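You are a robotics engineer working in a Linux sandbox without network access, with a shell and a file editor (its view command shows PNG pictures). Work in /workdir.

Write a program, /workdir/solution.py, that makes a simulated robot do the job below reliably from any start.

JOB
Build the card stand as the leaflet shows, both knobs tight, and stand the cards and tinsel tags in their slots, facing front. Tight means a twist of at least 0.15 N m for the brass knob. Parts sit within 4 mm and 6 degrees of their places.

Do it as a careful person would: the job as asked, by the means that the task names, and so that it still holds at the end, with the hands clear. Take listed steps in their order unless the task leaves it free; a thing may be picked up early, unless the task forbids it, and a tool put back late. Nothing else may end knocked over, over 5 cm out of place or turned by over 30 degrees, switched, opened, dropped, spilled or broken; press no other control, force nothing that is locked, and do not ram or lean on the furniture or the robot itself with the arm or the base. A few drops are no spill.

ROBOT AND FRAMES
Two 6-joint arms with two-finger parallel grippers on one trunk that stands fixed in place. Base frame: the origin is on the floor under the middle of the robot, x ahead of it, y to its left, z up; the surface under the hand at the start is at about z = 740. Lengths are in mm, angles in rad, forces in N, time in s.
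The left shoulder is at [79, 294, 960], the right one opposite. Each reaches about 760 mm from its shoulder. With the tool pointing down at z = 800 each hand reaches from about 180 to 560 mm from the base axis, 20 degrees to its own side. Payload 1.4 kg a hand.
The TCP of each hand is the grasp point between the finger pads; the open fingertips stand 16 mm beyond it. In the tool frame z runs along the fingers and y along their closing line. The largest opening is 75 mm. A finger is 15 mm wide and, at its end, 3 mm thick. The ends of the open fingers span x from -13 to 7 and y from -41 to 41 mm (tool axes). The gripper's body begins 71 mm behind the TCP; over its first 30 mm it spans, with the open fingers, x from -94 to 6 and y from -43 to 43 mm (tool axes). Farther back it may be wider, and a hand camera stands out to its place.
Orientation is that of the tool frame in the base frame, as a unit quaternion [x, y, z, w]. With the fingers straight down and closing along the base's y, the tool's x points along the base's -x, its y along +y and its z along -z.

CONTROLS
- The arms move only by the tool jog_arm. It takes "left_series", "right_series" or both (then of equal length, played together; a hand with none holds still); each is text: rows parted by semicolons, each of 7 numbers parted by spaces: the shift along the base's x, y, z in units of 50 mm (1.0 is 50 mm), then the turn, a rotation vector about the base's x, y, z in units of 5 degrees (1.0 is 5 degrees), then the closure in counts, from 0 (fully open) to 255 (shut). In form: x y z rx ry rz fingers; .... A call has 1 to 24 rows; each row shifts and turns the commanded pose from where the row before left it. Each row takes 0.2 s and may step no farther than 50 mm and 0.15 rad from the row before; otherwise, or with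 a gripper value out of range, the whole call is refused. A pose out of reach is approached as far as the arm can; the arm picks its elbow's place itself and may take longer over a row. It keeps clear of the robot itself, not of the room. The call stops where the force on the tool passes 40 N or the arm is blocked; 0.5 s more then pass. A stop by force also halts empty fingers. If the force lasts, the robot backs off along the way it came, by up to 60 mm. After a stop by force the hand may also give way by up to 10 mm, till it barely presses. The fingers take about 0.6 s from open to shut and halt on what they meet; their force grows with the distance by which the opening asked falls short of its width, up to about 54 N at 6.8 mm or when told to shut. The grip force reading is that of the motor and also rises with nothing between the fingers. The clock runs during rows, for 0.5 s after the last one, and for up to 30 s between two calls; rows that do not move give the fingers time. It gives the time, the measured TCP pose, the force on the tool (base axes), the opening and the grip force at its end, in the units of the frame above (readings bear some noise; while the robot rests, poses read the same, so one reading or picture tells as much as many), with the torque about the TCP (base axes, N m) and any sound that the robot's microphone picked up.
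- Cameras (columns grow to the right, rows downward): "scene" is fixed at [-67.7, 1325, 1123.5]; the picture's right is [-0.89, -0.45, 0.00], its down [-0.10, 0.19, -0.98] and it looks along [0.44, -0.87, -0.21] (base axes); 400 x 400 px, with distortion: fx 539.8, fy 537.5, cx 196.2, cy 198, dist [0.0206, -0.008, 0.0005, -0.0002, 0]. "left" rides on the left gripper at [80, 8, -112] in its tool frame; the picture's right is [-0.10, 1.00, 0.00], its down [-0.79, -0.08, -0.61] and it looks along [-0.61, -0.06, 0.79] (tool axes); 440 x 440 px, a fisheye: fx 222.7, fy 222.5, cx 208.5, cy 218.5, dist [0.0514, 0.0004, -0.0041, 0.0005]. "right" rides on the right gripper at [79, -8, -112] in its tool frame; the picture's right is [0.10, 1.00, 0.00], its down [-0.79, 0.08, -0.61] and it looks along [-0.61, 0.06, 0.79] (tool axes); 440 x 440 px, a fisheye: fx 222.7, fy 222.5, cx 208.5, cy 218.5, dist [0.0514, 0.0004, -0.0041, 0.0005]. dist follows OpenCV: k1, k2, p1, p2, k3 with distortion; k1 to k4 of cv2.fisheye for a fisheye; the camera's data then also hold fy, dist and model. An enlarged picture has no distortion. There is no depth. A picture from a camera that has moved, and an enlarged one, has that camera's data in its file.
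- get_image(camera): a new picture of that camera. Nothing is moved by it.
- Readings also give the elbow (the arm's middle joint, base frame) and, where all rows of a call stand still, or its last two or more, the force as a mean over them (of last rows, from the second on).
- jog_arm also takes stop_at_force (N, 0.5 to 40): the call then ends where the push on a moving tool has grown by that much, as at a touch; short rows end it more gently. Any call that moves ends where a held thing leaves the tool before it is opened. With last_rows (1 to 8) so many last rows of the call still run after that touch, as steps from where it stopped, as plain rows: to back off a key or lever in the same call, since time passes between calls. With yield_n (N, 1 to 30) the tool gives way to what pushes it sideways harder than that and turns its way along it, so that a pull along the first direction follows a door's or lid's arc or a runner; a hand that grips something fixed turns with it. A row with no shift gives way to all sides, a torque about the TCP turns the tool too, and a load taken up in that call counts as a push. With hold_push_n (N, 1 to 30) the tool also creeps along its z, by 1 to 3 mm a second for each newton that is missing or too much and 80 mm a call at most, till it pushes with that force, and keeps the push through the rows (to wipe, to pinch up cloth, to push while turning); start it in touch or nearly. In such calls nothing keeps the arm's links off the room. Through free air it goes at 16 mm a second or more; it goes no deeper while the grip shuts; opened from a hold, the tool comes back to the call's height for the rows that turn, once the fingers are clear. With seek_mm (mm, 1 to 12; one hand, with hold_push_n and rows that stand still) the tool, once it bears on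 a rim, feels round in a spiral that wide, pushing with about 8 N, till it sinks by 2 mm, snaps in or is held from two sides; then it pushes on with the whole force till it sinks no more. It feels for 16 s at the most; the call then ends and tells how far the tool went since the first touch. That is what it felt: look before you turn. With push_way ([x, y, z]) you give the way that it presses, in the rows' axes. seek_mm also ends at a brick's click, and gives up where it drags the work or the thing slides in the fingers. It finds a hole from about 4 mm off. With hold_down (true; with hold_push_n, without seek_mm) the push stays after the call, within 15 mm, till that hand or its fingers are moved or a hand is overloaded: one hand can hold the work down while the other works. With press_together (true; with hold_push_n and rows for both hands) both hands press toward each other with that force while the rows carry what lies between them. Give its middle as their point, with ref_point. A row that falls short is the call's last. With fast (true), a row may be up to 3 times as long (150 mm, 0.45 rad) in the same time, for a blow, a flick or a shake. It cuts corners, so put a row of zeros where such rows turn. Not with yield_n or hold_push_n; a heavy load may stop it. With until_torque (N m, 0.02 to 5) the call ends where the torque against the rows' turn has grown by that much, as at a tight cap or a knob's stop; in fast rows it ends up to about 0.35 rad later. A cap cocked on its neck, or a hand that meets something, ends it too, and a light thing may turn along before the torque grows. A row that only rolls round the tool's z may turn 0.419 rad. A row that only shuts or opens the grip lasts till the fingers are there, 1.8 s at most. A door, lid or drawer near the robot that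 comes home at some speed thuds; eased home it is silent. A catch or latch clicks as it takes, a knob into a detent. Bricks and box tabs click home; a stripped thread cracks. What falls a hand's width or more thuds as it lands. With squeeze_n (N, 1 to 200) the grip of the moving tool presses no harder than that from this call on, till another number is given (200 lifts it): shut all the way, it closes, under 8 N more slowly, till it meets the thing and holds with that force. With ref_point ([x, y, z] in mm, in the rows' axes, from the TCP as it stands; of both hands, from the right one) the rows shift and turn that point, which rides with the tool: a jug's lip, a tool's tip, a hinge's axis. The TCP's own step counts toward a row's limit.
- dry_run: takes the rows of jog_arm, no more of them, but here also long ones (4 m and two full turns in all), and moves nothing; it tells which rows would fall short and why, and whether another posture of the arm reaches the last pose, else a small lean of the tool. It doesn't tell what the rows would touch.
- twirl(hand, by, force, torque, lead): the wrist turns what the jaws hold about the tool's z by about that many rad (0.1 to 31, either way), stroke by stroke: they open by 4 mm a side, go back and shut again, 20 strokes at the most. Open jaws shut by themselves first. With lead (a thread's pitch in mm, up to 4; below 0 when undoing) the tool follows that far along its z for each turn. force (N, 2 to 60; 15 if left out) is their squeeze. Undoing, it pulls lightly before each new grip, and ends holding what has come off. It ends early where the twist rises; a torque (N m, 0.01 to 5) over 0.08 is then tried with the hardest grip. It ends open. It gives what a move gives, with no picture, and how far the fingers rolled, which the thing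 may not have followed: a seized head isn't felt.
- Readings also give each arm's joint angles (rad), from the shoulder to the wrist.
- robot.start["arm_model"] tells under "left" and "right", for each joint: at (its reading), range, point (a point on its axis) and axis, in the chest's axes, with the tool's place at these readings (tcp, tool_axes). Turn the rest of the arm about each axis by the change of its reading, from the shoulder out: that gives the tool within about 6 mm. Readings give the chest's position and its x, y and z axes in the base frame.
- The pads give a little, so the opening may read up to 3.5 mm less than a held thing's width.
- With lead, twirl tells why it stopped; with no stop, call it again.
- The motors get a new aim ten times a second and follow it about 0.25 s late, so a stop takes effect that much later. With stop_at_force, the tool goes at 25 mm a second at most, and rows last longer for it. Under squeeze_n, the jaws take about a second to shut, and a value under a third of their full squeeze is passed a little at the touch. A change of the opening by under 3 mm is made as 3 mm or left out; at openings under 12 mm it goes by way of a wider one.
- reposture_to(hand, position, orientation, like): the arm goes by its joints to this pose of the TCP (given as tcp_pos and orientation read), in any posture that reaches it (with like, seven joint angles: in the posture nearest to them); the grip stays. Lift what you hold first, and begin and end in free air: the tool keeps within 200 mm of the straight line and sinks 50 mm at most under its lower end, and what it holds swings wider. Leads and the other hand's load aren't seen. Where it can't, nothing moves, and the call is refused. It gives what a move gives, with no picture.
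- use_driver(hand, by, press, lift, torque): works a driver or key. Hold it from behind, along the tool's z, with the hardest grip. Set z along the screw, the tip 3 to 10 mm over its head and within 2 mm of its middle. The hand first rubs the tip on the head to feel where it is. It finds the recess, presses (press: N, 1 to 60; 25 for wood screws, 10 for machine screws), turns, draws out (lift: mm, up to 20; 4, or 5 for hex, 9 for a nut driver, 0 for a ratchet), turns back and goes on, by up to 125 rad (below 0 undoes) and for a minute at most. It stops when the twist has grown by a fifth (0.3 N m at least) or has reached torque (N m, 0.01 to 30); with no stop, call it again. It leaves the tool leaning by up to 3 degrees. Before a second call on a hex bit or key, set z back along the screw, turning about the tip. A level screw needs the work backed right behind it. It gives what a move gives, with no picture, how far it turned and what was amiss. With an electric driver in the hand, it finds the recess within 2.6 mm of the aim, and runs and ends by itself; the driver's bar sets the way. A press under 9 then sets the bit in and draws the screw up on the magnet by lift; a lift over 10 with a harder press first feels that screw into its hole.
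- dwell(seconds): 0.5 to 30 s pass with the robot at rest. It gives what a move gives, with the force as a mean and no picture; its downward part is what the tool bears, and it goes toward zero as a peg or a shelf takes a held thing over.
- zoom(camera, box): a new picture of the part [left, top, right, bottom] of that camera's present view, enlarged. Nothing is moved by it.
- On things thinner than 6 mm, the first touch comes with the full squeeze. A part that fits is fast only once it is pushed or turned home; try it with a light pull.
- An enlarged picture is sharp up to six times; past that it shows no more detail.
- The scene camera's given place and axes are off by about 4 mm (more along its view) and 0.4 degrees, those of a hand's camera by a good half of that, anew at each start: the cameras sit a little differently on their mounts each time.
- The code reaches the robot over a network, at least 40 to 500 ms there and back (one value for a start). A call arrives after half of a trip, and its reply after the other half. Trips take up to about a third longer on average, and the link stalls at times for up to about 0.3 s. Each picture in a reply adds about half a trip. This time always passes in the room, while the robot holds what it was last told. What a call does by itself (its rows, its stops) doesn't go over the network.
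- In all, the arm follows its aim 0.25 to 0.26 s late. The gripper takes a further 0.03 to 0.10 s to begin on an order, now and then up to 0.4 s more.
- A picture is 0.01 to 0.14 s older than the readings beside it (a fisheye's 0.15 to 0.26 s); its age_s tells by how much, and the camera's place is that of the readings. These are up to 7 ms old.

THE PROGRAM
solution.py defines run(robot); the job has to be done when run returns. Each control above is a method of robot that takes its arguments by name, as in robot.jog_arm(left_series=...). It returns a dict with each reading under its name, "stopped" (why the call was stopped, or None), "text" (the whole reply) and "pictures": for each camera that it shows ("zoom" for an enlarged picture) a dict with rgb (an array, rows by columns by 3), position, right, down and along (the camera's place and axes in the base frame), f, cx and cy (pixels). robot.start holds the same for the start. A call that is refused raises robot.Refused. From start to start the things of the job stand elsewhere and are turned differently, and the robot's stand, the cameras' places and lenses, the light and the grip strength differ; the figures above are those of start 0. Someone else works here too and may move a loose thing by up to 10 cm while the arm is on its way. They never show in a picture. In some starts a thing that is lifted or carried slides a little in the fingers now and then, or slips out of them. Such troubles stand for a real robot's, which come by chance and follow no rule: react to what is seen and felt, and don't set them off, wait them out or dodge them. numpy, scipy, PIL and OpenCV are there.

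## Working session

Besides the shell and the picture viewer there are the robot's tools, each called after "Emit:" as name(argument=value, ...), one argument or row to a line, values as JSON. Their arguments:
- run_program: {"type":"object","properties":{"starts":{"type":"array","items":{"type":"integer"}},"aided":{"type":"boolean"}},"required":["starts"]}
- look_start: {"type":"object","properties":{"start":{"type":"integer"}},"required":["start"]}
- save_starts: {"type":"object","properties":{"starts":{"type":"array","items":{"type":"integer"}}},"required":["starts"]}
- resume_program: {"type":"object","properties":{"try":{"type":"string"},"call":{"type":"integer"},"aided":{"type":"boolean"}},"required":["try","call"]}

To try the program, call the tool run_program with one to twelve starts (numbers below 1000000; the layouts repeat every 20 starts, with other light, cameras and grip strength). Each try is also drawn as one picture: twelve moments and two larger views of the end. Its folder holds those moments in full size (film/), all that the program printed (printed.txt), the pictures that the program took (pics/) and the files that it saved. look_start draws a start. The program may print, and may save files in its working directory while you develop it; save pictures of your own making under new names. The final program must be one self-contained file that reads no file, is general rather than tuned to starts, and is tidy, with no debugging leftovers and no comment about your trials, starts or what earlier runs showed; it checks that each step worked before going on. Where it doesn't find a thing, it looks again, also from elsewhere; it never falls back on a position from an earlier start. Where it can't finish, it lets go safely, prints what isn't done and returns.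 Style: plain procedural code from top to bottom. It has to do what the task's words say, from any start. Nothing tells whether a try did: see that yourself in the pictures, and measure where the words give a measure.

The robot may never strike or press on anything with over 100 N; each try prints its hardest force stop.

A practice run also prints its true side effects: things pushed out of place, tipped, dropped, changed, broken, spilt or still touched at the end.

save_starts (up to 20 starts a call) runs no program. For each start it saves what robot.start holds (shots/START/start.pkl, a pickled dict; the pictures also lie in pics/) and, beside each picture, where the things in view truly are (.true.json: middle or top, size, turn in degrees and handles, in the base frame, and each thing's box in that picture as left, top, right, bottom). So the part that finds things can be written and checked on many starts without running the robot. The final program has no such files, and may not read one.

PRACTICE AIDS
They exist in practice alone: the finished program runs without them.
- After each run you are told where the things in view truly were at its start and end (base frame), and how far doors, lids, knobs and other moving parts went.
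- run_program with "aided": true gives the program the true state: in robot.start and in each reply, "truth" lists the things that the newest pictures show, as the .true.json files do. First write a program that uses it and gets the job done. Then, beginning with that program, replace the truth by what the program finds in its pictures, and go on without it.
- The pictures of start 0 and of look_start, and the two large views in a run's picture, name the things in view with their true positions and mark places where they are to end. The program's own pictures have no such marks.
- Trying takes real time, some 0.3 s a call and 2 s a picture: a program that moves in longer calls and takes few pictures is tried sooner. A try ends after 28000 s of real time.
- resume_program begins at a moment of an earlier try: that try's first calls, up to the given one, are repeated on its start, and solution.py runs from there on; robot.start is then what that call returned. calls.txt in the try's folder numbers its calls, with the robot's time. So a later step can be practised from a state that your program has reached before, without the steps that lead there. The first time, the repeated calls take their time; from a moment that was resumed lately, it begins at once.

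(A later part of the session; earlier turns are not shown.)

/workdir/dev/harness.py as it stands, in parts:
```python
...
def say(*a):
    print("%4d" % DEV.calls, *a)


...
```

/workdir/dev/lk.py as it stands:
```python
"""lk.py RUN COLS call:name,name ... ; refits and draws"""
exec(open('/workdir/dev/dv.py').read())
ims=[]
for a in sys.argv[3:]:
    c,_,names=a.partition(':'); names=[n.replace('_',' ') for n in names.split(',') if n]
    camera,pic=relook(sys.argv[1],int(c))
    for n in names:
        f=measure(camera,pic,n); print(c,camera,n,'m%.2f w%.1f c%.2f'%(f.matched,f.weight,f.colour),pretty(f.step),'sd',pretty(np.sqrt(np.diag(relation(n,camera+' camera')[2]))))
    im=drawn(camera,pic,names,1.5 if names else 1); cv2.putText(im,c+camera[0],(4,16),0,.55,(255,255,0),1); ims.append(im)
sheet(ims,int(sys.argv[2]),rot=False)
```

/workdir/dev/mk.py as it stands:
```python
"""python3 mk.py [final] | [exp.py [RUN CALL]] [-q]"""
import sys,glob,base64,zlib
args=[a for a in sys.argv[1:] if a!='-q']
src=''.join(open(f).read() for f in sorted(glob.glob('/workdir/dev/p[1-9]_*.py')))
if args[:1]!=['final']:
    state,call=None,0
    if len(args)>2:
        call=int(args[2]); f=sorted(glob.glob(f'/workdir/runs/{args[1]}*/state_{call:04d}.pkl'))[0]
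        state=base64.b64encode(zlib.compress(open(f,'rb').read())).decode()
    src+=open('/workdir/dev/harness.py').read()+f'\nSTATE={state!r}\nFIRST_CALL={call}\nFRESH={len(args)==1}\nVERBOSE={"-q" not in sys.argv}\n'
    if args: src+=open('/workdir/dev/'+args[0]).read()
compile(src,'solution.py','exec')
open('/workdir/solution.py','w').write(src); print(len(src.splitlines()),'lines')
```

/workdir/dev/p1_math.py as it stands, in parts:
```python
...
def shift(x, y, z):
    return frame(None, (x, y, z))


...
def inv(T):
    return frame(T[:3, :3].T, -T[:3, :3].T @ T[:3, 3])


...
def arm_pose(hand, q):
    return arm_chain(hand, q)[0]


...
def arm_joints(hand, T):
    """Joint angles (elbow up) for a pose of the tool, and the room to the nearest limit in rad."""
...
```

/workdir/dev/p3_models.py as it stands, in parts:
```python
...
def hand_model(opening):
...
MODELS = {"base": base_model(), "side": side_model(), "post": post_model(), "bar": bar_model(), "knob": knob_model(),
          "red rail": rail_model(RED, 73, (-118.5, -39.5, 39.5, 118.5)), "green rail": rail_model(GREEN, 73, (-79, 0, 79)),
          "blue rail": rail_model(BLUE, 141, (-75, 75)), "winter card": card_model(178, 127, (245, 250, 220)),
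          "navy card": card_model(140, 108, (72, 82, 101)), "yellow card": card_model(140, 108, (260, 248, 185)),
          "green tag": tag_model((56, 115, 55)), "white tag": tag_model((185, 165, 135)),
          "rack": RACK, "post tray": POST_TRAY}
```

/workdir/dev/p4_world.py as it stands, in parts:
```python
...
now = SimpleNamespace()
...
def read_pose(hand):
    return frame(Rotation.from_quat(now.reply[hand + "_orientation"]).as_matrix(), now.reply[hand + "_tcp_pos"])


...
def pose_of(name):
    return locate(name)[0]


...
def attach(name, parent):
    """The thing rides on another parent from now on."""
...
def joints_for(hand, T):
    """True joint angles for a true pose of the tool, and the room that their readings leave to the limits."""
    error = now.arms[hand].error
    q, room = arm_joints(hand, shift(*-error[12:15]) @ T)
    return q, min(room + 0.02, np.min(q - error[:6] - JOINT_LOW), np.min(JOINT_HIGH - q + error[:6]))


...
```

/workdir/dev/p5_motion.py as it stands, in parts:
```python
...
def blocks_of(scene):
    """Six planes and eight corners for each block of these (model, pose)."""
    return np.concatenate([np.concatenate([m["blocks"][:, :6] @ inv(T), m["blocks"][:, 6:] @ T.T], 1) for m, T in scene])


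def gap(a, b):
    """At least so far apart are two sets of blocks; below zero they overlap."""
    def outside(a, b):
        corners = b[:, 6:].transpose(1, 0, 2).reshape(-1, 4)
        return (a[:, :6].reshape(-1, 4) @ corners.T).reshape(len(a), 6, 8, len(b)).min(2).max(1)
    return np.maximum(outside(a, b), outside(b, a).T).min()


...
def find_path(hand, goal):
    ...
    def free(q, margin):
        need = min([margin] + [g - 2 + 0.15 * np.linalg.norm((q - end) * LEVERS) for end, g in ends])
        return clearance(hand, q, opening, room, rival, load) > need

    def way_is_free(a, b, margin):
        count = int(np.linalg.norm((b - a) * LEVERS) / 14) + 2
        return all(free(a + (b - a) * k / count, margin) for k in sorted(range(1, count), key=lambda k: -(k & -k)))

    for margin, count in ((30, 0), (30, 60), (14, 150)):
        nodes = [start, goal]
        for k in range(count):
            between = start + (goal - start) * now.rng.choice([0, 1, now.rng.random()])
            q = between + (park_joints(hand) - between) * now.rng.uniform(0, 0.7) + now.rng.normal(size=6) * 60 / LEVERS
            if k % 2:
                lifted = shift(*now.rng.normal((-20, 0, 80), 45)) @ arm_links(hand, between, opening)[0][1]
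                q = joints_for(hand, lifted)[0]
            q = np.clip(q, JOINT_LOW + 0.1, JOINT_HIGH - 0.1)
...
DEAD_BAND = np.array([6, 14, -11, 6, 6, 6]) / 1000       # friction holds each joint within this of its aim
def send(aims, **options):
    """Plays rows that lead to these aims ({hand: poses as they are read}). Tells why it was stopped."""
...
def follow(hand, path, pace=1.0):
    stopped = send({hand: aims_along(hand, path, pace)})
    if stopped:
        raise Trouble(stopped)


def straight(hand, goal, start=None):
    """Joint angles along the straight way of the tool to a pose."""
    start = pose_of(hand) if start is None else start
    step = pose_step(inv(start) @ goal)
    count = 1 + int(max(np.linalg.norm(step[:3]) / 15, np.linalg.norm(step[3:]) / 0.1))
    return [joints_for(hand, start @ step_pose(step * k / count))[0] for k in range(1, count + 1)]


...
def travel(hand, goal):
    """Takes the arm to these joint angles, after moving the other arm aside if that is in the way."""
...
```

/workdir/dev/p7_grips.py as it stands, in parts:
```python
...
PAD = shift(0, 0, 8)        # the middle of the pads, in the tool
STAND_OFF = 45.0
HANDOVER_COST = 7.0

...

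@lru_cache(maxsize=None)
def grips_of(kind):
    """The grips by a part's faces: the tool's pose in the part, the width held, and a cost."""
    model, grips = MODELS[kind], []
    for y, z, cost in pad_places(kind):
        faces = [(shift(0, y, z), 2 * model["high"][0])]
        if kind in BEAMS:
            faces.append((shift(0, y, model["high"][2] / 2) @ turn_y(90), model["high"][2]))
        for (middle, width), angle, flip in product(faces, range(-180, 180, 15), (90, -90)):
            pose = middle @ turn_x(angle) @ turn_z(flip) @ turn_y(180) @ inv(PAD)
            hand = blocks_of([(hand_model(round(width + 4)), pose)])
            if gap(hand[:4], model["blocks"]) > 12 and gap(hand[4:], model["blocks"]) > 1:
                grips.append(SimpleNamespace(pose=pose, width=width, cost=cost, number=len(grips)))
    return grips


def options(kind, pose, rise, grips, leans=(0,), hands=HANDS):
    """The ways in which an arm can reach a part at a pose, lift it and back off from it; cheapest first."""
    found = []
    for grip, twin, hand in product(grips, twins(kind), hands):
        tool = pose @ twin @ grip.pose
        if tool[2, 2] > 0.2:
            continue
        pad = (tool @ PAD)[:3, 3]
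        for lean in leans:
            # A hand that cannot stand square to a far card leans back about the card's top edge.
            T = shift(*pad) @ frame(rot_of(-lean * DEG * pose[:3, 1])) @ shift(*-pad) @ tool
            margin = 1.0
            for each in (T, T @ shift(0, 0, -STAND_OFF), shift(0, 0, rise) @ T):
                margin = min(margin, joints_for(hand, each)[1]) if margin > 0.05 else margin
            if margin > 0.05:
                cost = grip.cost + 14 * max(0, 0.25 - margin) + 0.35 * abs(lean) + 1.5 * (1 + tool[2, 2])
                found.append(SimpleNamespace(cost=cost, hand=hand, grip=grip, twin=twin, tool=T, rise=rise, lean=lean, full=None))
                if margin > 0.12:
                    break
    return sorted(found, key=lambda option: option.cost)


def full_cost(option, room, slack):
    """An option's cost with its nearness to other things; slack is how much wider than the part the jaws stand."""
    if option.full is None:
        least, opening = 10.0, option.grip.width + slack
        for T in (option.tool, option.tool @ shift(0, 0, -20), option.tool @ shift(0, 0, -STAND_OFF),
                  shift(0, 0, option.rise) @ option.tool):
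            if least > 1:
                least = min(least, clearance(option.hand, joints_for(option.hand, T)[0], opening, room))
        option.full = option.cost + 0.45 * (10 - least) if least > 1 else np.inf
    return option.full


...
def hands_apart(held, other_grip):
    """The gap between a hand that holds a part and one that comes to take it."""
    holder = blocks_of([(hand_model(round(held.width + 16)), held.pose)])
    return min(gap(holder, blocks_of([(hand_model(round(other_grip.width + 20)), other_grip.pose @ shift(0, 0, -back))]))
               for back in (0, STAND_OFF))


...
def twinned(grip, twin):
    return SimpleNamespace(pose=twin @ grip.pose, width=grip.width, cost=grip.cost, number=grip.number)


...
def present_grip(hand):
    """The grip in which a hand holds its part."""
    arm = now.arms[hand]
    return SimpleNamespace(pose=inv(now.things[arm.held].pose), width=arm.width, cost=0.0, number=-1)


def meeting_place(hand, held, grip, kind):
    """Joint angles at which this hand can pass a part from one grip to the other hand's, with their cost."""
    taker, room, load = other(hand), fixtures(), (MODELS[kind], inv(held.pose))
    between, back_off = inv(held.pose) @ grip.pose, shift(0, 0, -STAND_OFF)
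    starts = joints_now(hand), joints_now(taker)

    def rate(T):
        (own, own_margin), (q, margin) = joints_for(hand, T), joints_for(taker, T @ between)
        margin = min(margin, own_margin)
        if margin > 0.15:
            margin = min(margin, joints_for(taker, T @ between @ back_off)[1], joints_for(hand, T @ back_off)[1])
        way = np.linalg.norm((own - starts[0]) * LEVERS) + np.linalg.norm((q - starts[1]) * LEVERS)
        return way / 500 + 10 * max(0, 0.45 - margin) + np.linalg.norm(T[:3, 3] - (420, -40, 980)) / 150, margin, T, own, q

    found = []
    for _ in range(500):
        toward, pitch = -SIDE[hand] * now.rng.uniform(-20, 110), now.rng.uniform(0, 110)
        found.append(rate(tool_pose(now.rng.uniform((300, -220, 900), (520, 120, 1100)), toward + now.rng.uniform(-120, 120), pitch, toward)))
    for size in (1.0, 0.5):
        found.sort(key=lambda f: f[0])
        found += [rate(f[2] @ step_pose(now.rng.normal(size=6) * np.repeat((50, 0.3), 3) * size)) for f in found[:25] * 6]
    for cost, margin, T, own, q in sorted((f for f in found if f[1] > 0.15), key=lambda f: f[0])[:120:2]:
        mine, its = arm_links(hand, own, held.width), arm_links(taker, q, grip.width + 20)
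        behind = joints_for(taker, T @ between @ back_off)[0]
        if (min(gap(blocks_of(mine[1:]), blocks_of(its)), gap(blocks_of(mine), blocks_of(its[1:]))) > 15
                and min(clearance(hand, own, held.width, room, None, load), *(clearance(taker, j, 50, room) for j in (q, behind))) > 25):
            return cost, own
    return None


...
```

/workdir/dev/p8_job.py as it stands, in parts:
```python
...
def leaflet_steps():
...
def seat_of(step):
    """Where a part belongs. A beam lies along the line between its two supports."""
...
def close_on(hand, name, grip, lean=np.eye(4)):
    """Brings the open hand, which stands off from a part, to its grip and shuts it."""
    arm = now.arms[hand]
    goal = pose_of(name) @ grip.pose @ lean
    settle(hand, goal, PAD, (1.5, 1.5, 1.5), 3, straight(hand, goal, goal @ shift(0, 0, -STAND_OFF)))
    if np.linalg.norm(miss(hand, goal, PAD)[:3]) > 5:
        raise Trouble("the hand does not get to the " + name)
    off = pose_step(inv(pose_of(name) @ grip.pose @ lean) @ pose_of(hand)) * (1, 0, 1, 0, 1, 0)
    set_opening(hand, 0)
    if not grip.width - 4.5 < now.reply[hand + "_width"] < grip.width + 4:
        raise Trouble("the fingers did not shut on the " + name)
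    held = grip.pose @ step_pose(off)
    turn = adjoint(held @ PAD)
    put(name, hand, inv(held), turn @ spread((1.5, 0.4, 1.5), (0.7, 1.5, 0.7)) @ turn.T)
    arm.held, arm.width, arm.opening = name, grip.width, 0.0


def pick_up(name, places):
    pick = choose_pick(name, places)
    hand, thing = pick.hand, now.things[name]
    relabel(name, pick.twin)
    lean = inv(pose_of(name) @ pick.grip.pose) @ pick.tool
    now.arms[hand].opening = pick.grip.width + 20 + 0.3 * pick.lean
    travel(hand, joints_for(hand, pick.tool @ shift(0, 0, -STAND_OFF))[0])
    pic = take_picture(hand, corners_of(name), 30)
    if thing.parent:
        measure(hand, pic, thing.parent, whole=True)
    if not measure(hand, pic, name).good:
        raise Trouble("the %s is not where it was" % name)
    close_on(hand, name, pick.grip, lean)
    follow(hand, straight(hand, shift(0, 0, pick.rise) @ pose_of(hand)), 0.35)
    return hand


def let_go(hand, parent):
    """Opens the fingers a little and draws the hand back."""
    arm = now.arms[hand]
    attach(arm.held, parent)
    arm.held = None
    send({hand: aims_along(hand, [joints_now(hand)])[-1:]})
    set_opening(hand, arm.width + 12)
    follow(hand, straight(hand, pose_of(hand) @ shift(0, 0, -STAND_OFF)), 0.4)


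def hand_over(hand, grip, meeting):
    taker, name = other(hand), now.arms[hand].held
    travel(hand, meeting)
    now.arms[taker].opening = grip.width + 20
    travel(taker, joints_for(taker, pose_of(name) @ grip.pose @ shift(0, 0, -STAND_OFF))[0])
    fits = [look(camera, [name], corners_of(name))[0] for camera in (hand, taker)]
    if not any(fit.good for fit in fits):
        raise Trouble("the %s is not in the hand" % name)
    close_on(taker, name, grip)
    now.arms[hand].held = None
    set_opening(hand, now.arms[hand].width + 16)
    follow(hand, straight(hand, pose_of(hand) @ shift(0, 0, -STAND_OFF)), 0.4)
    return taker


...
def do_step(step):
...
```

```bash
cd /workdir/dev; python3 - <<'EOF'
s=open('p7_grips.py').read()
s=s.replace("STAND_OFF = 45.0\n","")
s=s.replace('''@lru_cache(maxsize=None)
def grips_of(kind):''','''def make_grip(kind, pose, width, cost=0.0, number=-1):
    """A grip: the tool's pose in the part, the width held, a cost, and how far back the fingers stand clear."""
    back = 36.0
    while gap(blocks_of([(hand_model(0), pose @ shift(0, 0, -back))]), MODELS[kind]["blocks"]) < 14:
        back += 6
    return SimpleNamespace(pose=pose, width=width, cost=cost, number=number, back=shift(0, 0, -back))


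@lru_cache(maxsize=None)
def grips_of(kind):''')
s=s.replace('''    """The grips by a part's faces: the tool's pose in the part, the width held, and a cost."""''','''    """The grips by a part's faces."""''')
s=s.replace("grips.append(SimpleNamespace(pose=pose, width=width, cost=cost, number=len(grips)))","grips.append(make_grip(kind, pose, width, cost, len(grips)))")
s=s.replace("for each in (T, T @ shift(0, 0, -STAND_OFF), shift(0, 0, rise) @ T):","for each in (T, T @ grip.back, shift(0, 0, rise) @ T):")
s=s.replace('''option.tool @ shift(0, 0, -20), option.tool @ shift(0, 0, -STAND_OFF),
                  shift(0, 0, option.rise) @ option.tool):''','''option.tool @ shift(0, 0, -20), option.tool @ option.grip.back, shift(0, 0, option.rise) @ option.tool):''')
s=s.replace('''other_grip.pose @ shift(0, 0, -back))]))
               for back in (0, STAND_OFF))''','''other_grip.pose @ back)]))
               for back in (np.eye(4), other_grip.back))''')
s=s.replace("return SimpleNamespace(pose=twin @ grip.pose, width=grip.width, cost=grip.cost, number=grip.number)","return SimpleNamespace(**dict(vars(grip), pose=twin @ grip.pose))")
s=s.replace('''    arm = now.arms[hand]
    return SimpleNamespace(pose=inv(now.things[arm.held].pose), width=arm.width, cost=0.0, number=-1)''','''    thing = now.things[now.arms[hand].held]
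    return make_grip(thing.kind, inv(thing.pose), now.arms[hand].width)''')
s=s.replace("between, back_off = inv(held.pose) @ grip.pose, shift(0, 0, -STAND_OFF)","between = inv(held.pose) @ grip.pose")
s=s.replace("joints_for(taker, T @ between @ back_off)[1], joints_for(hand, T @ back_off)[1])","joints_for(taker, T @ between @ grip.back)[1], joints_for(hand, T @ held.back)[1])")
s=s.replace("T @ between @ back_off)[0]","T @ between @ grip.back)[0]")
open('p7_grips.py','w').write(s)
s=open('p8_job.py').read()
s=s.replace("goal @ shift(0, 0, -STAND_OFF)))","goal @ grip.back))").replace("pick.tool @ shift(0, 0, -STAND_OFF)","pick.tool @ pick.grip.back")
s=s.replace('''    arm = now.arms[hand]
    attach(arm.held, parent)''','''    arm, back = now.arms[hand], present_grip(hand).back
    attach(arm.held, parent)''')
s=s.replace('''    follow(hand, straight(hand, pose_of(hand) @ shift(0, 0, -STAND_OFF)), 0.4)


def hand_over''','''    follow(hand, straight(hand, pose_of(hand) @ back), 0.4)


def hand_over''')
s=s.replace("grip.pose @ shift(0, 0, -STAND_OFF))[0])","grip.pose @ grip.back)[0])")
s=s.replace('''    close_on(taker, name, grip)
''','''    back = present_grip(hand).back
    close_on(taker, name, grip)
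''').replace("pose_of(hand) @ shift(0, 0, -STAND_OFF)","pose_of(hand) @ back")
open('p8_job.py','w').write(s)
s=open('p5_motion.py').read()
s=s.replace("g - 2 + 0.15 * np.linalg.norm","g - 2 + 0.005 * margin * np.linalg.norm")
s=s.replace("for margin, count in ((30, 0), (30, 60), (14, 150)):","for margin, count in ((30, 0), (30, 60), (18, 120), (10, 200)):")
open('p5_motion.py','w').write(s)
EOF
grep -n STAND_OFF p*.py; cat > x2.py <<'EOF'
def experiment():
    steps=leaflet_steps()
    for k in (1,0): do_step(steps[k])
EOF
python3 mk.py x2.py 012 8
```

```text
1618 lines
```

Emit:
resume_program(
  try="runs/012_start5",
  call=8,
  aided=true,
)

```text
start 5: the program ran to its end; ended at 174 s after 73 calls; force stops 0; side effects: none; picture: runs/013_start5/film.png
truly, at the start (base frame, mm): stand base middle [424.0, 97.0, 768.0], turned -89.0 degrees; stepped side middle [232.0, -286.0, 804.0], turned -91.0 degrees; stepped side middle [312.0, -288.0, 804.0], turned -91.0 degrees; red rail middle [364.0, 405.0, 770.0], turned 2.0 degrees; green rail middle [360.0, 509.0, 770.0], turned 2.0 degrees; blue rail middle [366.0, 353.0, 770.0], turned 2.0 degrees; post middle [233.0, 131.0, 753.0], turned 84.0 degrees; post middle [277.0, 126.0, 753.0], turned 84.0 degrees; top bar middle [362.0, 457.0, 767.0], turned 2.0 degrees; tinsel tag middle [254.0, -164.0, 795.0], turned -91.0 degrees; tinsel tag middle [297.0, -164.0, 795.0], turned -91.0 degrees; tinsel tag middle [383.0, -166.0, 795.0], turned -91.0 degrees; tinsel tag middle [469.0, -167.0, 795.0], turned -91.0 degrees; tinsel tag middle [211.0, -163.0, 795.0], turned -91.0 degrees; tinsel tag middle [340.0, -165.0, 795.0], turned -91.0 degrees; tinsel tag middle [426.0, -166.0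, 795.0], turned -91.0 degrees
truly, at the end (base frame, mm): stand base middle [424.0, 97.0, 768.0], turned -89.0 degrees; stepped side middle [414.0, 211.0, 820.0], turned 1.0 degrees; stepped side middle [409.0, -21.0, 806.0], turned 1.0 degrees; red rail middle [364.0, 405.0, 770.0], turned 2.0 degrees; green rail middle [360.0, 509.0, 770.0], turned 2.0 degrees; blue rail middle [366.0, 353.0, 770.0], turned 2.0 degrees; post middle [233.0, 131.0, 753.0], turned 84.0 degrees; post middle [277.0, 126.0, 753.0], turned 84.0 degrees; top bar middle [362.0, 457.0, 767.0], turned 2.0 degrees; tinsel tag middle [254.0, -164.0, 795.0], turned -91.0 degrees; tinsel tag middle [383.0, -166.0, 795.0], turned -91.0 degrees; tinsel tag middle [469.0, -167.0, 795.0], turned -91.0 degrees; tinsel tag middle [211.0, -163.0, 795.0], turned -91.0 degrees; tinsel tag middle [426.0, -166.0, 795.0], turned -91.0 degrees; layered card middle [463.0, -290.0, 800.0], turned -91.0 degrees; snowy card middle [523.0, -248.0, 810.0], turned -91.0 degrees
.3 | -0.3  -0.0  -0.2] 
  44    l side 0      m0.58 w38.3 c0.82 [  1.8  -2.0  -0.5 |  0.2   0.1   0.0] 
  44   close_on left side 0 pad [ 0. -8. 56.] z [ 0.  -0.7 -0.7]
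  49 == insert left side 0 t=107 real=138 pics=12
  52    l base        m0.73 w61.8 c0.78 [  4.9   0.8   0.3 |  0.1  -0.1   0.3] 
  52    l side 0      m0.72 w28.2 c0.62 [ -0.1   3.2  -1.3 |  0.8  -0.1  -0.1] 
  53    r base        m0.85 w44.7 c0.61 [ -1.0   4.2   3.5 |  0.6  -0.3   0.2] 
  53    r side 0      m0.65 w32.6 c0.55 [  0.5  -0.1   0.2 | -0.2  -0.1   0.0] 
  56    l base        m0.74 w55.9 c0.73 [  0.4   0.8  -0.3 |  0.0  -0.1  -0.1] 
  56    l side 0      m0.68 w27.9 c0.55 [ -0.1   0.3   0.1 | -0.0   0.0  -0.2] 
  57    r base        m0.71 w38.4 c0.51 [ -0.3  -0.1   0.3 |  0.1   0.0   0.0] 
  57    r side 0      m0.61 w37.3 c0.53 [  0.3   0.3   0.2 |  0.0   0.0  -0.1] 
  57    before [ -0.5   0.3  18.5 |  0.3   0.5  -0.1]
  58    down   [ -0.4  -2.9  13.7 | -0.5   0.5   0.5] [-0.9, 0.1, 0.0]
  59    down   [ -1.4 -14.4  11.1 | -3.2   0.3   0.5] [-3.9, 1.2, 4.7]
  61    l base        m0.78 w55.7 c0.75 [  0.5   0.8  -0.3 |  0.0  -0.1  -0.1] 
  61    l side 0      m0.68 w27.9 c0.58 [ -0.0   0.2   0.1 | -0.0   0.0  -0.1] 
  62    r base        m0.74 w39.6 c0.49 [ -0.2   0.0   0.1 |  0.1   0.0   0.0] 
  62    r side 0      m0.56 w37.3 c0.50 [  0.1   0.1  -0.2 |  0.1   0.1  -0.0] 
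  66    before [  0.7  -0.1  18.6 | -0.1  -0.1   0.1]
  67    down   [ -2.0  -3.6  14.0 | -0.6   0.2   0.0] [-0.1, 1.4, 0.4]
  68    down   [ -2.3 -16.0  10.8 | -3.2   0.3   0.3] [-2.2, 0.3, 3.3]
  71    l base        m0.74 w48.1 c0.74 [ -0.1  -1.0  -0.2 |  0.0   0.0   0.0] 
  71    l side 0      m0.44 w27.9 c0.57 [ -0.0   0.1   0.0 |  0.0   0.0  -0.0] BAD
  72    r base        m0.71 w39.8 c0.56 [ -0.0  -0.1  -0.1 |  0.1   0.0   0.0] 
  72    r side 0      m0.62 w37.7 c0.54 [ -0.0  -0.1  -0.3 |  0.0   0.2  -0.1] 
  74    before [ -0.0   0.2  18.4 |  0.3  -0.0   0.2]
  75    down   [ -2.3  -5.7  14.5 | -0.9   0.3  -0.2] [-0.8, -0.3, 3.8]
  76    down   [ -4.2 -13.6  12.9 | -3.1   0.7  -0.1] [-4.1, 0.3, 6.3]
  80    r base        m0.77 w28.2 c0.50 [  0.0   0.1   0.0 |  0.0   0.0  -0.0] 
  80    r side 0      m0.77 w48.8 c0.52 [  0.9   2.2   1.6 |  3.0  -0.5  -0.8] 
  81    l base        m0.78 w44.9 c0.66 [ -0.7  -0.7  -0.3 |  0.1   0.1  -0.0] 
  81    l side 0      m0.71 w39.1 c0.73 [ -0.7   0.4   0.3 |  0.2   0.3   0.3] 
  81    placed [ -3.7 -11.2  14.4 | -0.1   0.5  -0.6]
  81 == end t=173 real=226 pics=22
```

```bash
cd /workdir/dev; head -60 ../runs/013*/printed.txt; python3 lk.py 013 3 52:base,side_0 53:base,side_0 56:base,side_0 57:base,side_0 80:base,side_0 81:base,side_0
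```

```text
   8 == do_step side 1 t=15 real=11 pics=0
  10    r rack        m0.74 w173.9 c0.80 [ -0.5  -7.4   0.8 |  0.1   0.3  -0.2] 
  10    r side 1      m0.91 w40.9 c0.77 [ -0.1  -0.9   0.4 |  0.2   0.6  -0.6] 
  10   close_on right side 1 pad [ 0. -8. 56.] z [ 0.  -0.3 -1. ]
  13 == insert right side 1 t=28 real=25 pics=1
  16    r base        m0.75 w58.7 c0.85 [  0.6   3.5   2.2 | -0.0   0.1  -0.0] 
  16    r side 1      m0.66 w32.7 c0.61 [  1.0   0.0  -2.4 | -0.3  -0.2  -0.1] 
  17    l base        m0.92 w47.0 c0.82 [ -0.8  -0.5   7.0 | -0.6   0.0  -0.2] 
  17    l side 1      m0.81 w26.8 c0.79 [ -1.1   0.4  -1.1 | -0.2   0.1  -0.0] 
  20    r base        m0.77 w70.2 c0.84 [  0.5  -0.1   0.9 |  0.2   0.1  -0.1] 
  20    r side 1      m0.84 w28.7 c0.66 [  0.3  -0.1   0.0 | -0.1  -0.4   0.2] 
  21    l base        m0.81 w35.0 c0.82 [  0.4   0.1   0.1 | -0.2   0.1  -0.0] 
  21    l side 1      m0.85 w26.8 c0.77 [ -0.4   0.1  -0.2 | -0.1   0.1  -0.0] 
  21    before [ -0.1   0.1  16.8 | -0.1  -0.1   0.4]
  22    down   [  2.0  -1.8  14.3 | -0.3  -0.4   0.0] [-1.6, -1.5, 0.7]
  23    down   [  2.5  -2.5  13.1 | -0.7  -0.9   0.3] [-0.3, -0.5, 5.7]
  25    r base        m0.75 w68.8 c0.83 [  0.8  -0.9   0.3 |  0.1   0.0  -0.1] 
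  25    r side 1      m0.85 w28.7 c0.66 [  0.0   0.0   0.1 |  0.0  -0.1   0.0] 
  26    l base        m0.81 w35.7 c0.81 [  0.2   0.1   0.2 | -0.1   0.1  -0.0] 
  26    l side 1      m0.84 w27.3 c0.78 [ -0.1   0.5   0.1 |  0.2   0.1   0.0] 
  27    before [  0.5   0.1  17.4 | -0.2  -0.0  -0.1]
  28    down   [  1.1   0.8  13.3 | -0.2  -0.1  -0.1] [-0.3, -0.4, 0.2]
  29    down   [  0.4  -0.7   2.8 |  0.1   0.1   0.1] [0.8, 0.6, 0.5]
  33    l base        m0.79 w34.0 c0.84 [  0.0   0.3   0.0 | -0.1   0.1   0.0] 
  33    l side 1      m0.77 w37.8 c0.86 [ -0.5   0.6  -2.5 | -0.1   0.1   0.5] 
  34    r base        m0.62 w38.5 c0.84 [ -0.7   0.8   0.2 |  0.0   0.1   0.1] 
  34    r side 1      m0.93 w42.4 c0.85 [  0.1   0.5  -0.2 |  0.0  -0.5  -0.4] 
  34    placed [  0.1   0.0   0.2 | -0.0  -0.0   0.2]
  34 == do_step side 0 t=68 real=94 pics=9
  36    r rack        m0.78 w73.6 c0.76 [  0.0   0.5   1.5 | -0.3   0.4  -0.4] 
  36    r side 0      m0.80 w44.7 c0.86 [ -0.2   0.1   0.3 | -0.2   0.4  -0.3] 
  36   close_on right side 0 pad [  0. -46.  60.] z [ 0.   0.5 -0.9]
  40   hand_over right
  43    r side 0      m0.68 w58.7 c0.73 [  0.3  -0.5  -0.3 | -0.3  -0.0  -0.2] 
  44    l side 0      m0.58 w38.3 c0.82 [  1.8  -2.0  -0.5 |  0.2   0.1   0.0] 
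  44   close_on left side 0 pad [ 0. -8. 56.] z [ 0.  -0.7 -0.7]
  49 == insert left side 0 t=107 real=138 pics=12
  52    l base        m0.73 w61.8 c0.78 [  4.9   0.8   0.3 |  0.1  -0.1   0.3] 
  52    l side 0      m0.72 w28.2 c0.62 [ -0.1   3.2  -1.3 |  0.8  -0.1  -0.1] 
  53    r base        m0.85 w44.7 c0.61 [ -1.0   4.2   3.5 |  0.6  -0.3   0.2] 
  53    r side 0      m0.65 w32.6 c0.55 [  0.5  -0.1   0.2 | -0.2  -0.1   0.0] 
  56    l base        m0.74 w55.9 c0.73 [  0.4   0.8  -0.3 |  0.0  -0.1  -0.1] 
  56    l side 0      m0.68 w27.9 c0.55 [ -0.1   0.3   0.1 | -0.0   0.0  -0.2] 
  57    r base        m0.71 w38.4 c0.51 [ -0.3  -0.1   0.3 |  0.1   0.0   0.0] 
  57    r side 0      m0.61 w37.3 c0.53 [  0.3   0.3   0.2 |  0.0   0.0  -0.1] 
  57    before [ -0.5   0.3  18.5 |  0.3   0.5  -0.1]
  58    down   [ -0.4  -2.9  13.7 | -0.5   0.5   0.5] [-0.9, 0.1, 0.0]
  59    down   [ -1.4 -14.4  11.1 | -3.2   0.3   0.5] [-3.9, 1.2, 4.7]
  61    l base        m0.78 w55.7 c0.75 [  0.5   0.8  -0.3 |  0.0  -0.1  -0.1] 
  61    l side 0      m0.68 w27.9 c0.58 [ -0.0   0.2   0.1 | -0.0   0.0  -0.1] 
  62    r base        m0.74 w39.6 c0.49 [ -0.2   0.0   0.1 |  0.1   0.0   0.0] 
  62    r side 0      m0.56 w37.3 c0.50 [  0.1   0.1  -0.2 |  0.1   0.1  -0.0] 
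  66    before [  0.7  -0.1  18.6 | -0.1  -0.1   0.1]
  67    down   [ -2.0  -3.6  14.0 | -0.6   0.2   0.0] [-0.1, 1.4, 0.4]
  68    down   [ -2.3 -16.0  10.8 | -3.2   0.3   0.3] [-2.2, 0.3, 3.3]
  71    l base        m0.74 w48.1 c0.74 [ -0.1  -1.0  -0.2 |  0.0   0.0   0.0] 
  71    l side 0      m0.44 w27.9 c0.57 [ -0.0   0.1   0.0 |  0.0   0.0  -0.0] BAD
  72    r base        m0.71 w39.8 c0.56 [ -0.0  -0.1  -0.1 |  0.1   0.0   0.0] 
  72    r side 0      m0.62 w37.7 c0.54 [ -0.0  -0.1  -0.3 |  0.0   0.2  -0.1] 
  74    before [ -0.0   0.2  18.4 |  0.3  -0.0   0.2]
52 left base m0.73 w61.8 c0.78 [  4.9   0.8   0.3 |  0.1  -0.1   0.3] sd [  0.6   0.3   0.5 |  0.1   0.3   0.2]
52 left side 0 m0.72 w28.2 c0.62 [ -0.1   3.2  -1.3 |  0.8  -0.1  -0.1] sd [  0.3   1.3   0.6 |  0.8   0.3   0.3]
53 right base m0.85 w44.7 c0.61 [ -1.0   4.2   3.5 |  0.6  -0.3   0.2] sd [  0.3   0.6   0.5 |  0.2   0.1   0.1]
53 right side 0 m0.65 w32.6 c0.55 [  0.5  -0.1   0.2 | -0.2  -0.1   0.0] sd [  0.5   0.3   0.3 |  0.2   0.4   0.3]
56 left base m0.74 w55.9 c0.73 [  0.4   0.8  -0.3 |  0.0  -0.1  -0.1] sd [  0.5   0.3   0.4 |  0.1   0.2   0.1]
56 left side 0 m0.68 w27.9 c0.55 [ -0.1   0.3   0.1 | -0.0   0.0  -0.2] sd [  0.2   0.5   0.3 |  0.3   0.3   0.2]
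57 right base m0.71 w38.4 c0.51 [ -0.3  -0.1   0.3 |  0.1   0.0   0.0] sd [  0.3   0.4   0.4 |  0.2   0.1   0.1]
57 right side 0 m0.61 w37.3 c0.53 [  0.3   0.3   0.2 |  0.0   0.0  -0.1] sd [  0.4   0.3   0.3 |  0.2   0.3   0.3]
80 right base m0.77 w28.2 c0.50 [  0.0   0.1   0.0 |  0.0   0.0  -0.0] sd [  0.2   0.3   0.4 |  0.2   0.1   0.1]
80 right side 0 m0.77 w48.8 c0.52 [  0.9   2.2   1.6 |  3.0  -0.5  -0.8] sd [  0.6   0.3   0.3 |  0.2   0.6   0.6]
81 left base m0.78 w44.9 c0.66 [ -0.7  -0.7  -0.3 |  0.1   0.1  -0.0] sd [  0.5   0.3   0.5 |  0.1   0.2   0.1]
81 left side 0 m0.71 w39.1 c0.73 [ -0.7   0.4   0.3 |  0.2   0.3   0.3] sd [  0.3   0.5   0.4 |  0.2   0.3   0.3]
```

View /workdir/pics/a.png

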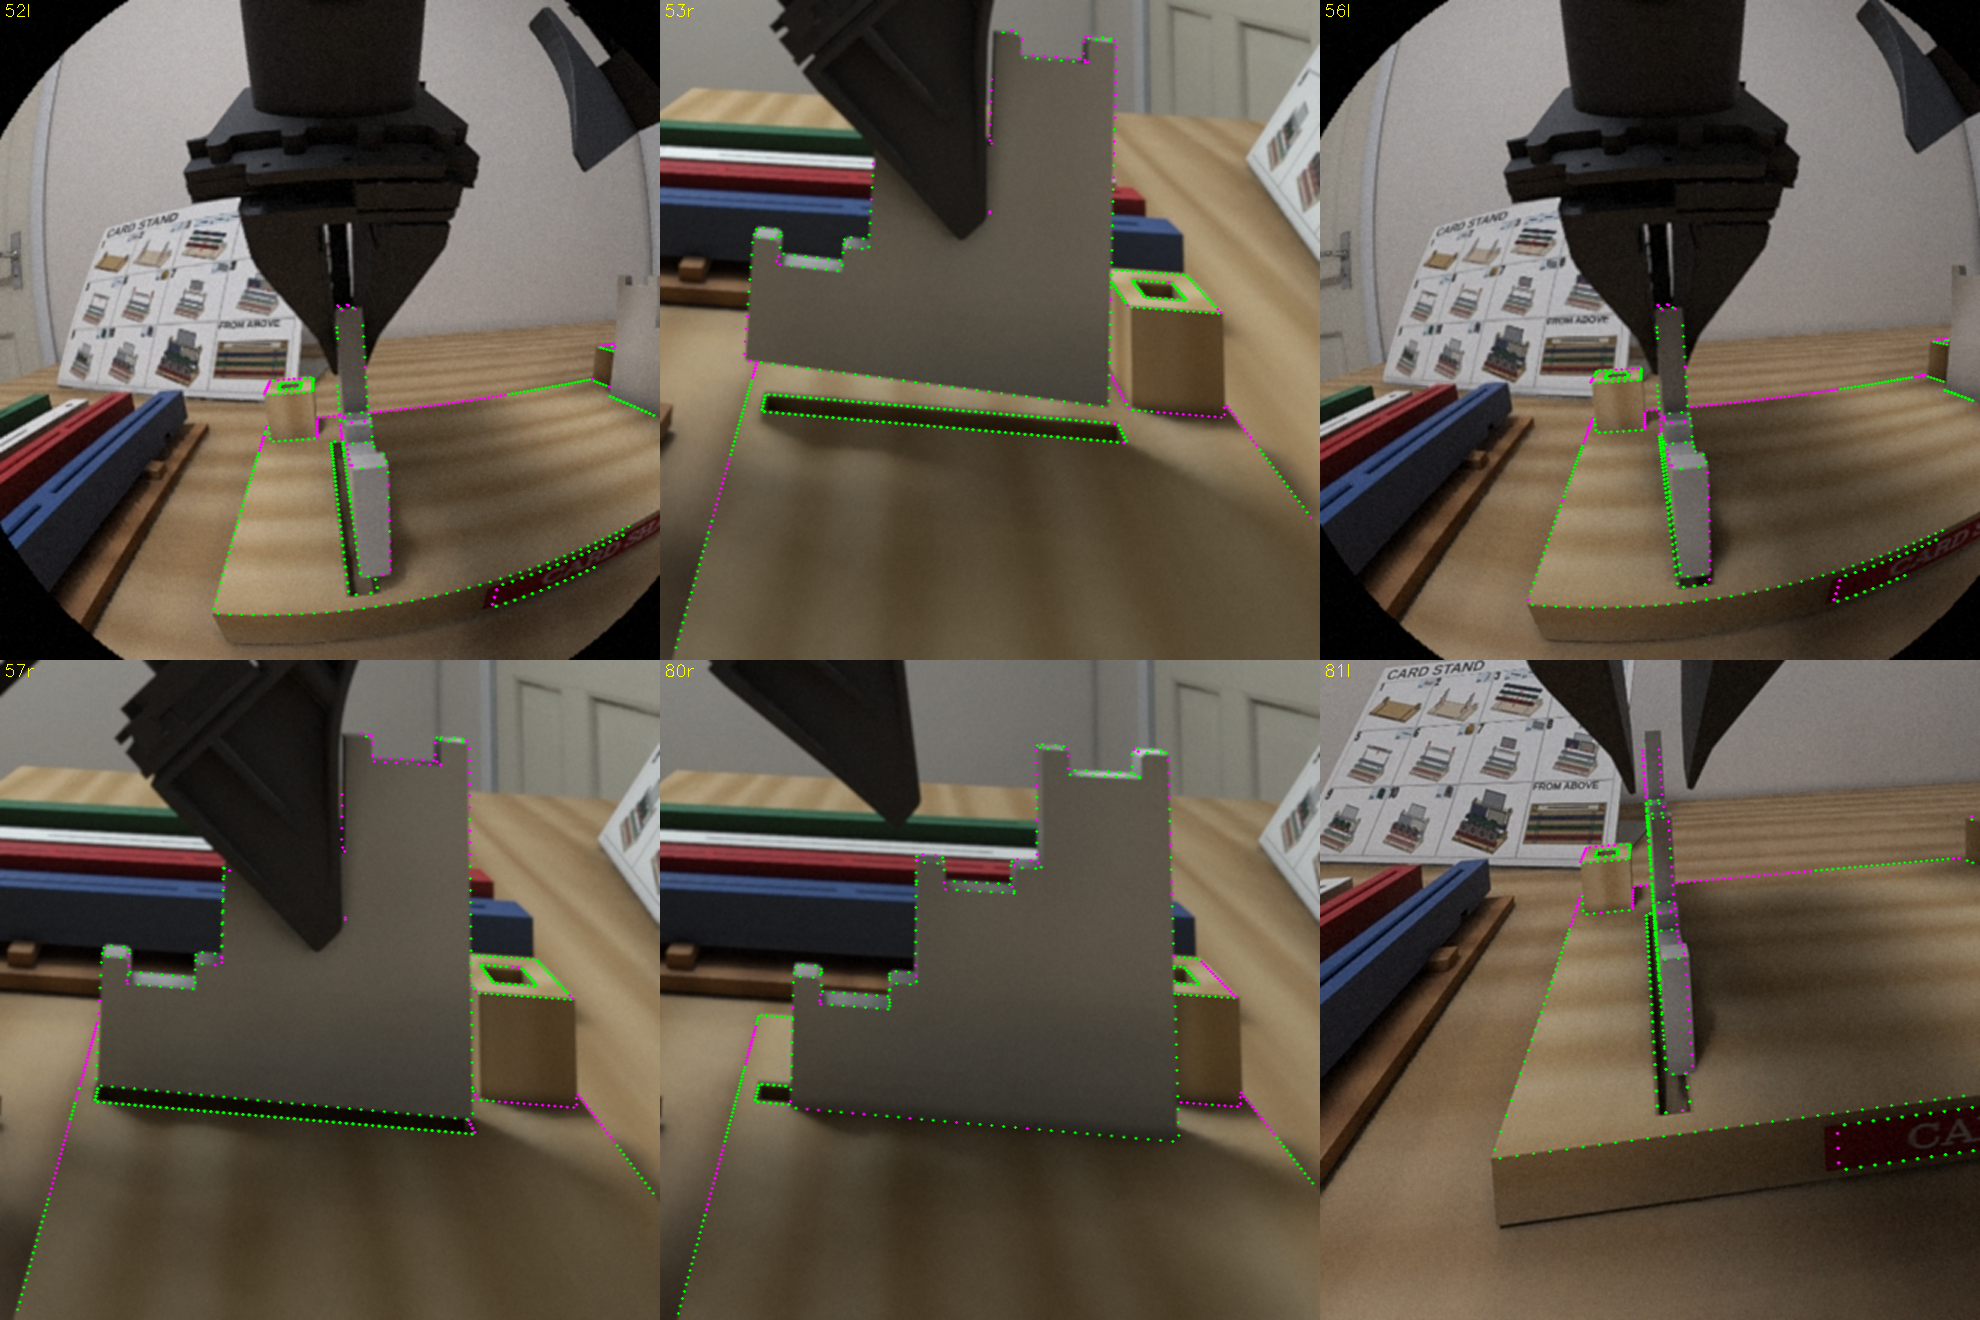

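```bash
cd /workdir/dev; cat > x3.py <<'EOF'
def experiment():
    h='left'; arm=now.arms[h]
    step=leaflet_steps()[0]; thing=now.things['side 0']
    T=seat_of(step)@shift(0,0,50)@inv(thing.pose)
    travel(h,joints_for(h,T)[0])
    q0=arm_joints(h,arm.aim)[0]
    def show(tag): 
        T=read_pose(h); qa=arm_joints(h,arm.aim)[0]; 
        say(tag,'lag',(qa-arm_joints(h,T)[0])*1000,'pos',(T[:3,3]-arm_pose(h,q0)[:3,3]).round(1))
    def go(qs): send({h:[arm_pose(h,q) for q in qs]})
    dq=arm_joints(h,shift(0,0,-1)@arm_pose(h,q0))[0]-q0; print('dq/mm',dq*1000,q0*100)
    s=np.where(dq>=0,1,-1); B=np.abs(DEAD_BAND)
    for sg in (1,1,1,-1,-1,-1):
        go([q0-sg*s*B*a for a in (3,3,2,1,.5,0)]); show('side %d'%sg)
    go([q0-s*B*a for a in (3,3,2,1,.5,0)]); show('again')
    go([q0]*5); show('wait')
    for k in (1,2,3,4,6,8,10): go([q0+dq*k]); show('down %d'%k)
    for k in range(3):
        go([q0-s*B*a for a in (3,3,2,1,.5,0)]+[q0+dq*j for j in range(1,11)]); show('ramp')
    for k in range(3):
        go([q0+DEAD_BAND*a*(-1)**j for j,a in enumerate(np.linspace(2.2,.8,7))]+[q0]); show('shake')
    for k in range(3):
        go([q0+DEAD_BAND*a*(-1)**j for j,a in enumerate(np.linspace(3,.6,12))]+[q0]); show('shake12')
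EOF
python3 mk.py x3.py 013 49
```

```text
1638 lines
```

Emit:
resume_program(
  try="runs/013_start5",
  call=49,
)

```text
start 5: the program ran to its end; ended at 167 s after 25 calls; force stops 0; side effects: share side0 is still touched; picture: runs/014_start5/film.png
truly, at the start (base frame, mm): stand base middle [424.0, 97.0, 768.0], turned -89.0 degrees; stepped side middle [232.0, -286.0, 804.0], turned -91.0 degrees; stepped side middle [312.0, -288.0, 804.0], turned -91.0 degrees; red rail middle [364.0, 405.0, 770.0], turned 2.0 degrees; green rail middle [360.0, 509.0, 770.0], turned 2.0 degrees; blue rail middle [366.0, 353.0, 770.0], turned 2.0 degrees; post middle [233.0, 131.0, 753.0], turned 84.0 degrees; post middle [277.0, 126.0, 753.0], turned 84.0 degrees; top bar middle [362.0, 457.0, 767.0], turned 2.0 degrees; tinsel tag middle [254.0, -164.0, 795.0], turned -91.0 degrees; tinsel tag middle [297.0, -164.0, 795.0], turned -91.0 degrees; tinsel tag middle [383.0, -166.0, 795.0], turned -91.0 degrees; tinsel tag middle [469.0, -167.0, 795.0], turned -91.0 degrees; tinsel tag middle [211.0, -163.0, 795.0], turned -91.0 degrees; tinsel tag middle [340.0, -165.0, 795.0], turned -91.0 degrees; tinsel tag middle [426.0, -166.0, 795.0], turned -91.0 degrees
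truly, at the end (base frame, mm): stand base middle [424.0, 97.0, 768.0], turned -89.0 degrees; stepped side middle [398.0, 214.0, 851.0], turned 1.0 degrees; stepped side middle [410.0, -74.0, 766.0], turned 0.0 degrees; red rail middle [364.0, 405.0, 770.0], turned 2.0 degrees; green rail middle [360.0, 509.0, 770.0], turned 2.0 degrees; blue rail middle [366.0, 353.0, 770.0], turned 2.0 degrees; post middle [233.0, 131.0, 753.0], turned 84.0 degrees; post middle [277.0, 126.0, 753.0], turned 84.0 degrees; top bar middle [362.0, 457.0, 767.0], turned 2.0 degrees; tinsel tag middle [254.0, -164.0, 795.0], turned -91.0 degrees; tinsel tag middle [297.0, -164.0, 795.0], turned -91.0 degrees; tinsel tag middle [383.0, -166.0, 795.0], turned -91.0 degrees; tinsel tag middle [469.0, -167.0, 795.0], turned -91.0 degrees; tinsel tag middle [211.0, -163.0, 795.0], turned -91.0 degrees; tinsel tag middle [340.0, -165.0, 795.0], turned -91.0 degrees; tinsel tag middle [427.0, -168.0, 795.0], turned -91.0 degrees
dq/mm [ 0.   3.1  1.9 -5.   0.   0. ] [ 32.1   3.3 247.6 -13.2 178.3  22.1]
  51 side 1 lag [ 3.4  0.3  1.7 -4.2  7.6  5.1] pos [-0.2  0.2 -0. ]
  52 side 1 lag [ 5.6  3.2 -1.4 -6.6  7.9  6.9] pos [-1.3  1.4 -0.4]
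  53 side 1 lag [ 5.9  4.8  2.4 -7.   6.2  6.3] pos [0.2 1.3 1.4]
  54 side -1 lag [ -6.4 -12.7  -9.1  -6.   -4.7  -7.3] pos [-6.   0.1 -7.8]
  55 side -1 lag [ -5.1 -18.2 -16.2   0.6  -2.8  -3.3] pos [ -7.8   1.  -11.1]
  56 side -1 lag [ -6.3 -15.  -15.7   3.7  -2.1  -6. ] pos [-6.8  0.  -9.5]
  57 again lag [ 0.5  1.   5.3 -9.2  4.6  5.6] pos [ 0.  -0.4  0.8]
  58 wait lag [ 0.3  1.4  4.4 -8.7  4.4  5.4] pos [-0.2 -0.4  0.7]
  59 down 1 lag [ -1.4   4.    7.3 -17.6   2.    4.2] pos [-0.7 -0.5  0.4]
  60 down 2 lag [ -0.5   1.7   7.  -16.5   3.    4.5] pos [-0.8 -0.3 -1.4]
  61 down 3 lag [  1.   -0.    7.6 -15.3   4.1   5.6] pos [-0.4  0.  -2.6]
  62 down 4 lag [ -0.3   2.8   8.9 -19.6   3.2   4.7] pos [-0.6 -0.3 -2.8]
  63 down 6 lag [  3.5   2.9   8.9 -17.4   4.7   6. ] pos [ 0.1  0.7 -4.5]
  64 down 8 lag [  1.8   3.    8.4 -17.2   3.5   4.7] pos [-0.2  0.3 -6.6]
  65 down 10 lag [ -0.5   7.9   7.6 -23.4   3.    4.5] pos [-1.4 -0.1 -8. ]
  66 ramp lag [  3.5   1.8   8.9 -16.    5.7   3.5] pos [ 0.1  0.4 -8.7]
  67 ramp lag [  7.7   0.4   9.1 -13.1   9.9  10.5] pos [ 0.8  1.3 -8.8]
  68 ramp lag [  3.1  -0.3  10.7 -19.8   5.2   4.9] pos [-0.2  0.5 -9.3]
  69 shake lag [  0.  -14.9  -5.7  -0.5   3.7   1. ] pos [-3.7  0.6 -6.9]
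  70 shake lag [ -0.2 -16.4   2.2  -5.8  -0.1  -1.9] pos [-2.   0.5 -5.5]
  71 shake lag [ -4.3 -11.9  -6.1   0.1   0.7   0.4] pos [-3.7 -0.5 -5.9]
  72 shake12 lag [ 0.4 -6.  -4.8 -3.8  2.5  2.6] pos [-3.1  0.8 -4.1]
  73 shake12 lag [  1.8 -11.4  -5.3   0.9   5.7   2.6] pos [-2.9  0.7 -5.5]
  74 shake12 lag [ -1.3 -11.9  -5.2   0.8   3.6   0.3] pos [-3.1 -0.1 -5.6]
  74 == end t=167 real=166 pics=0
```

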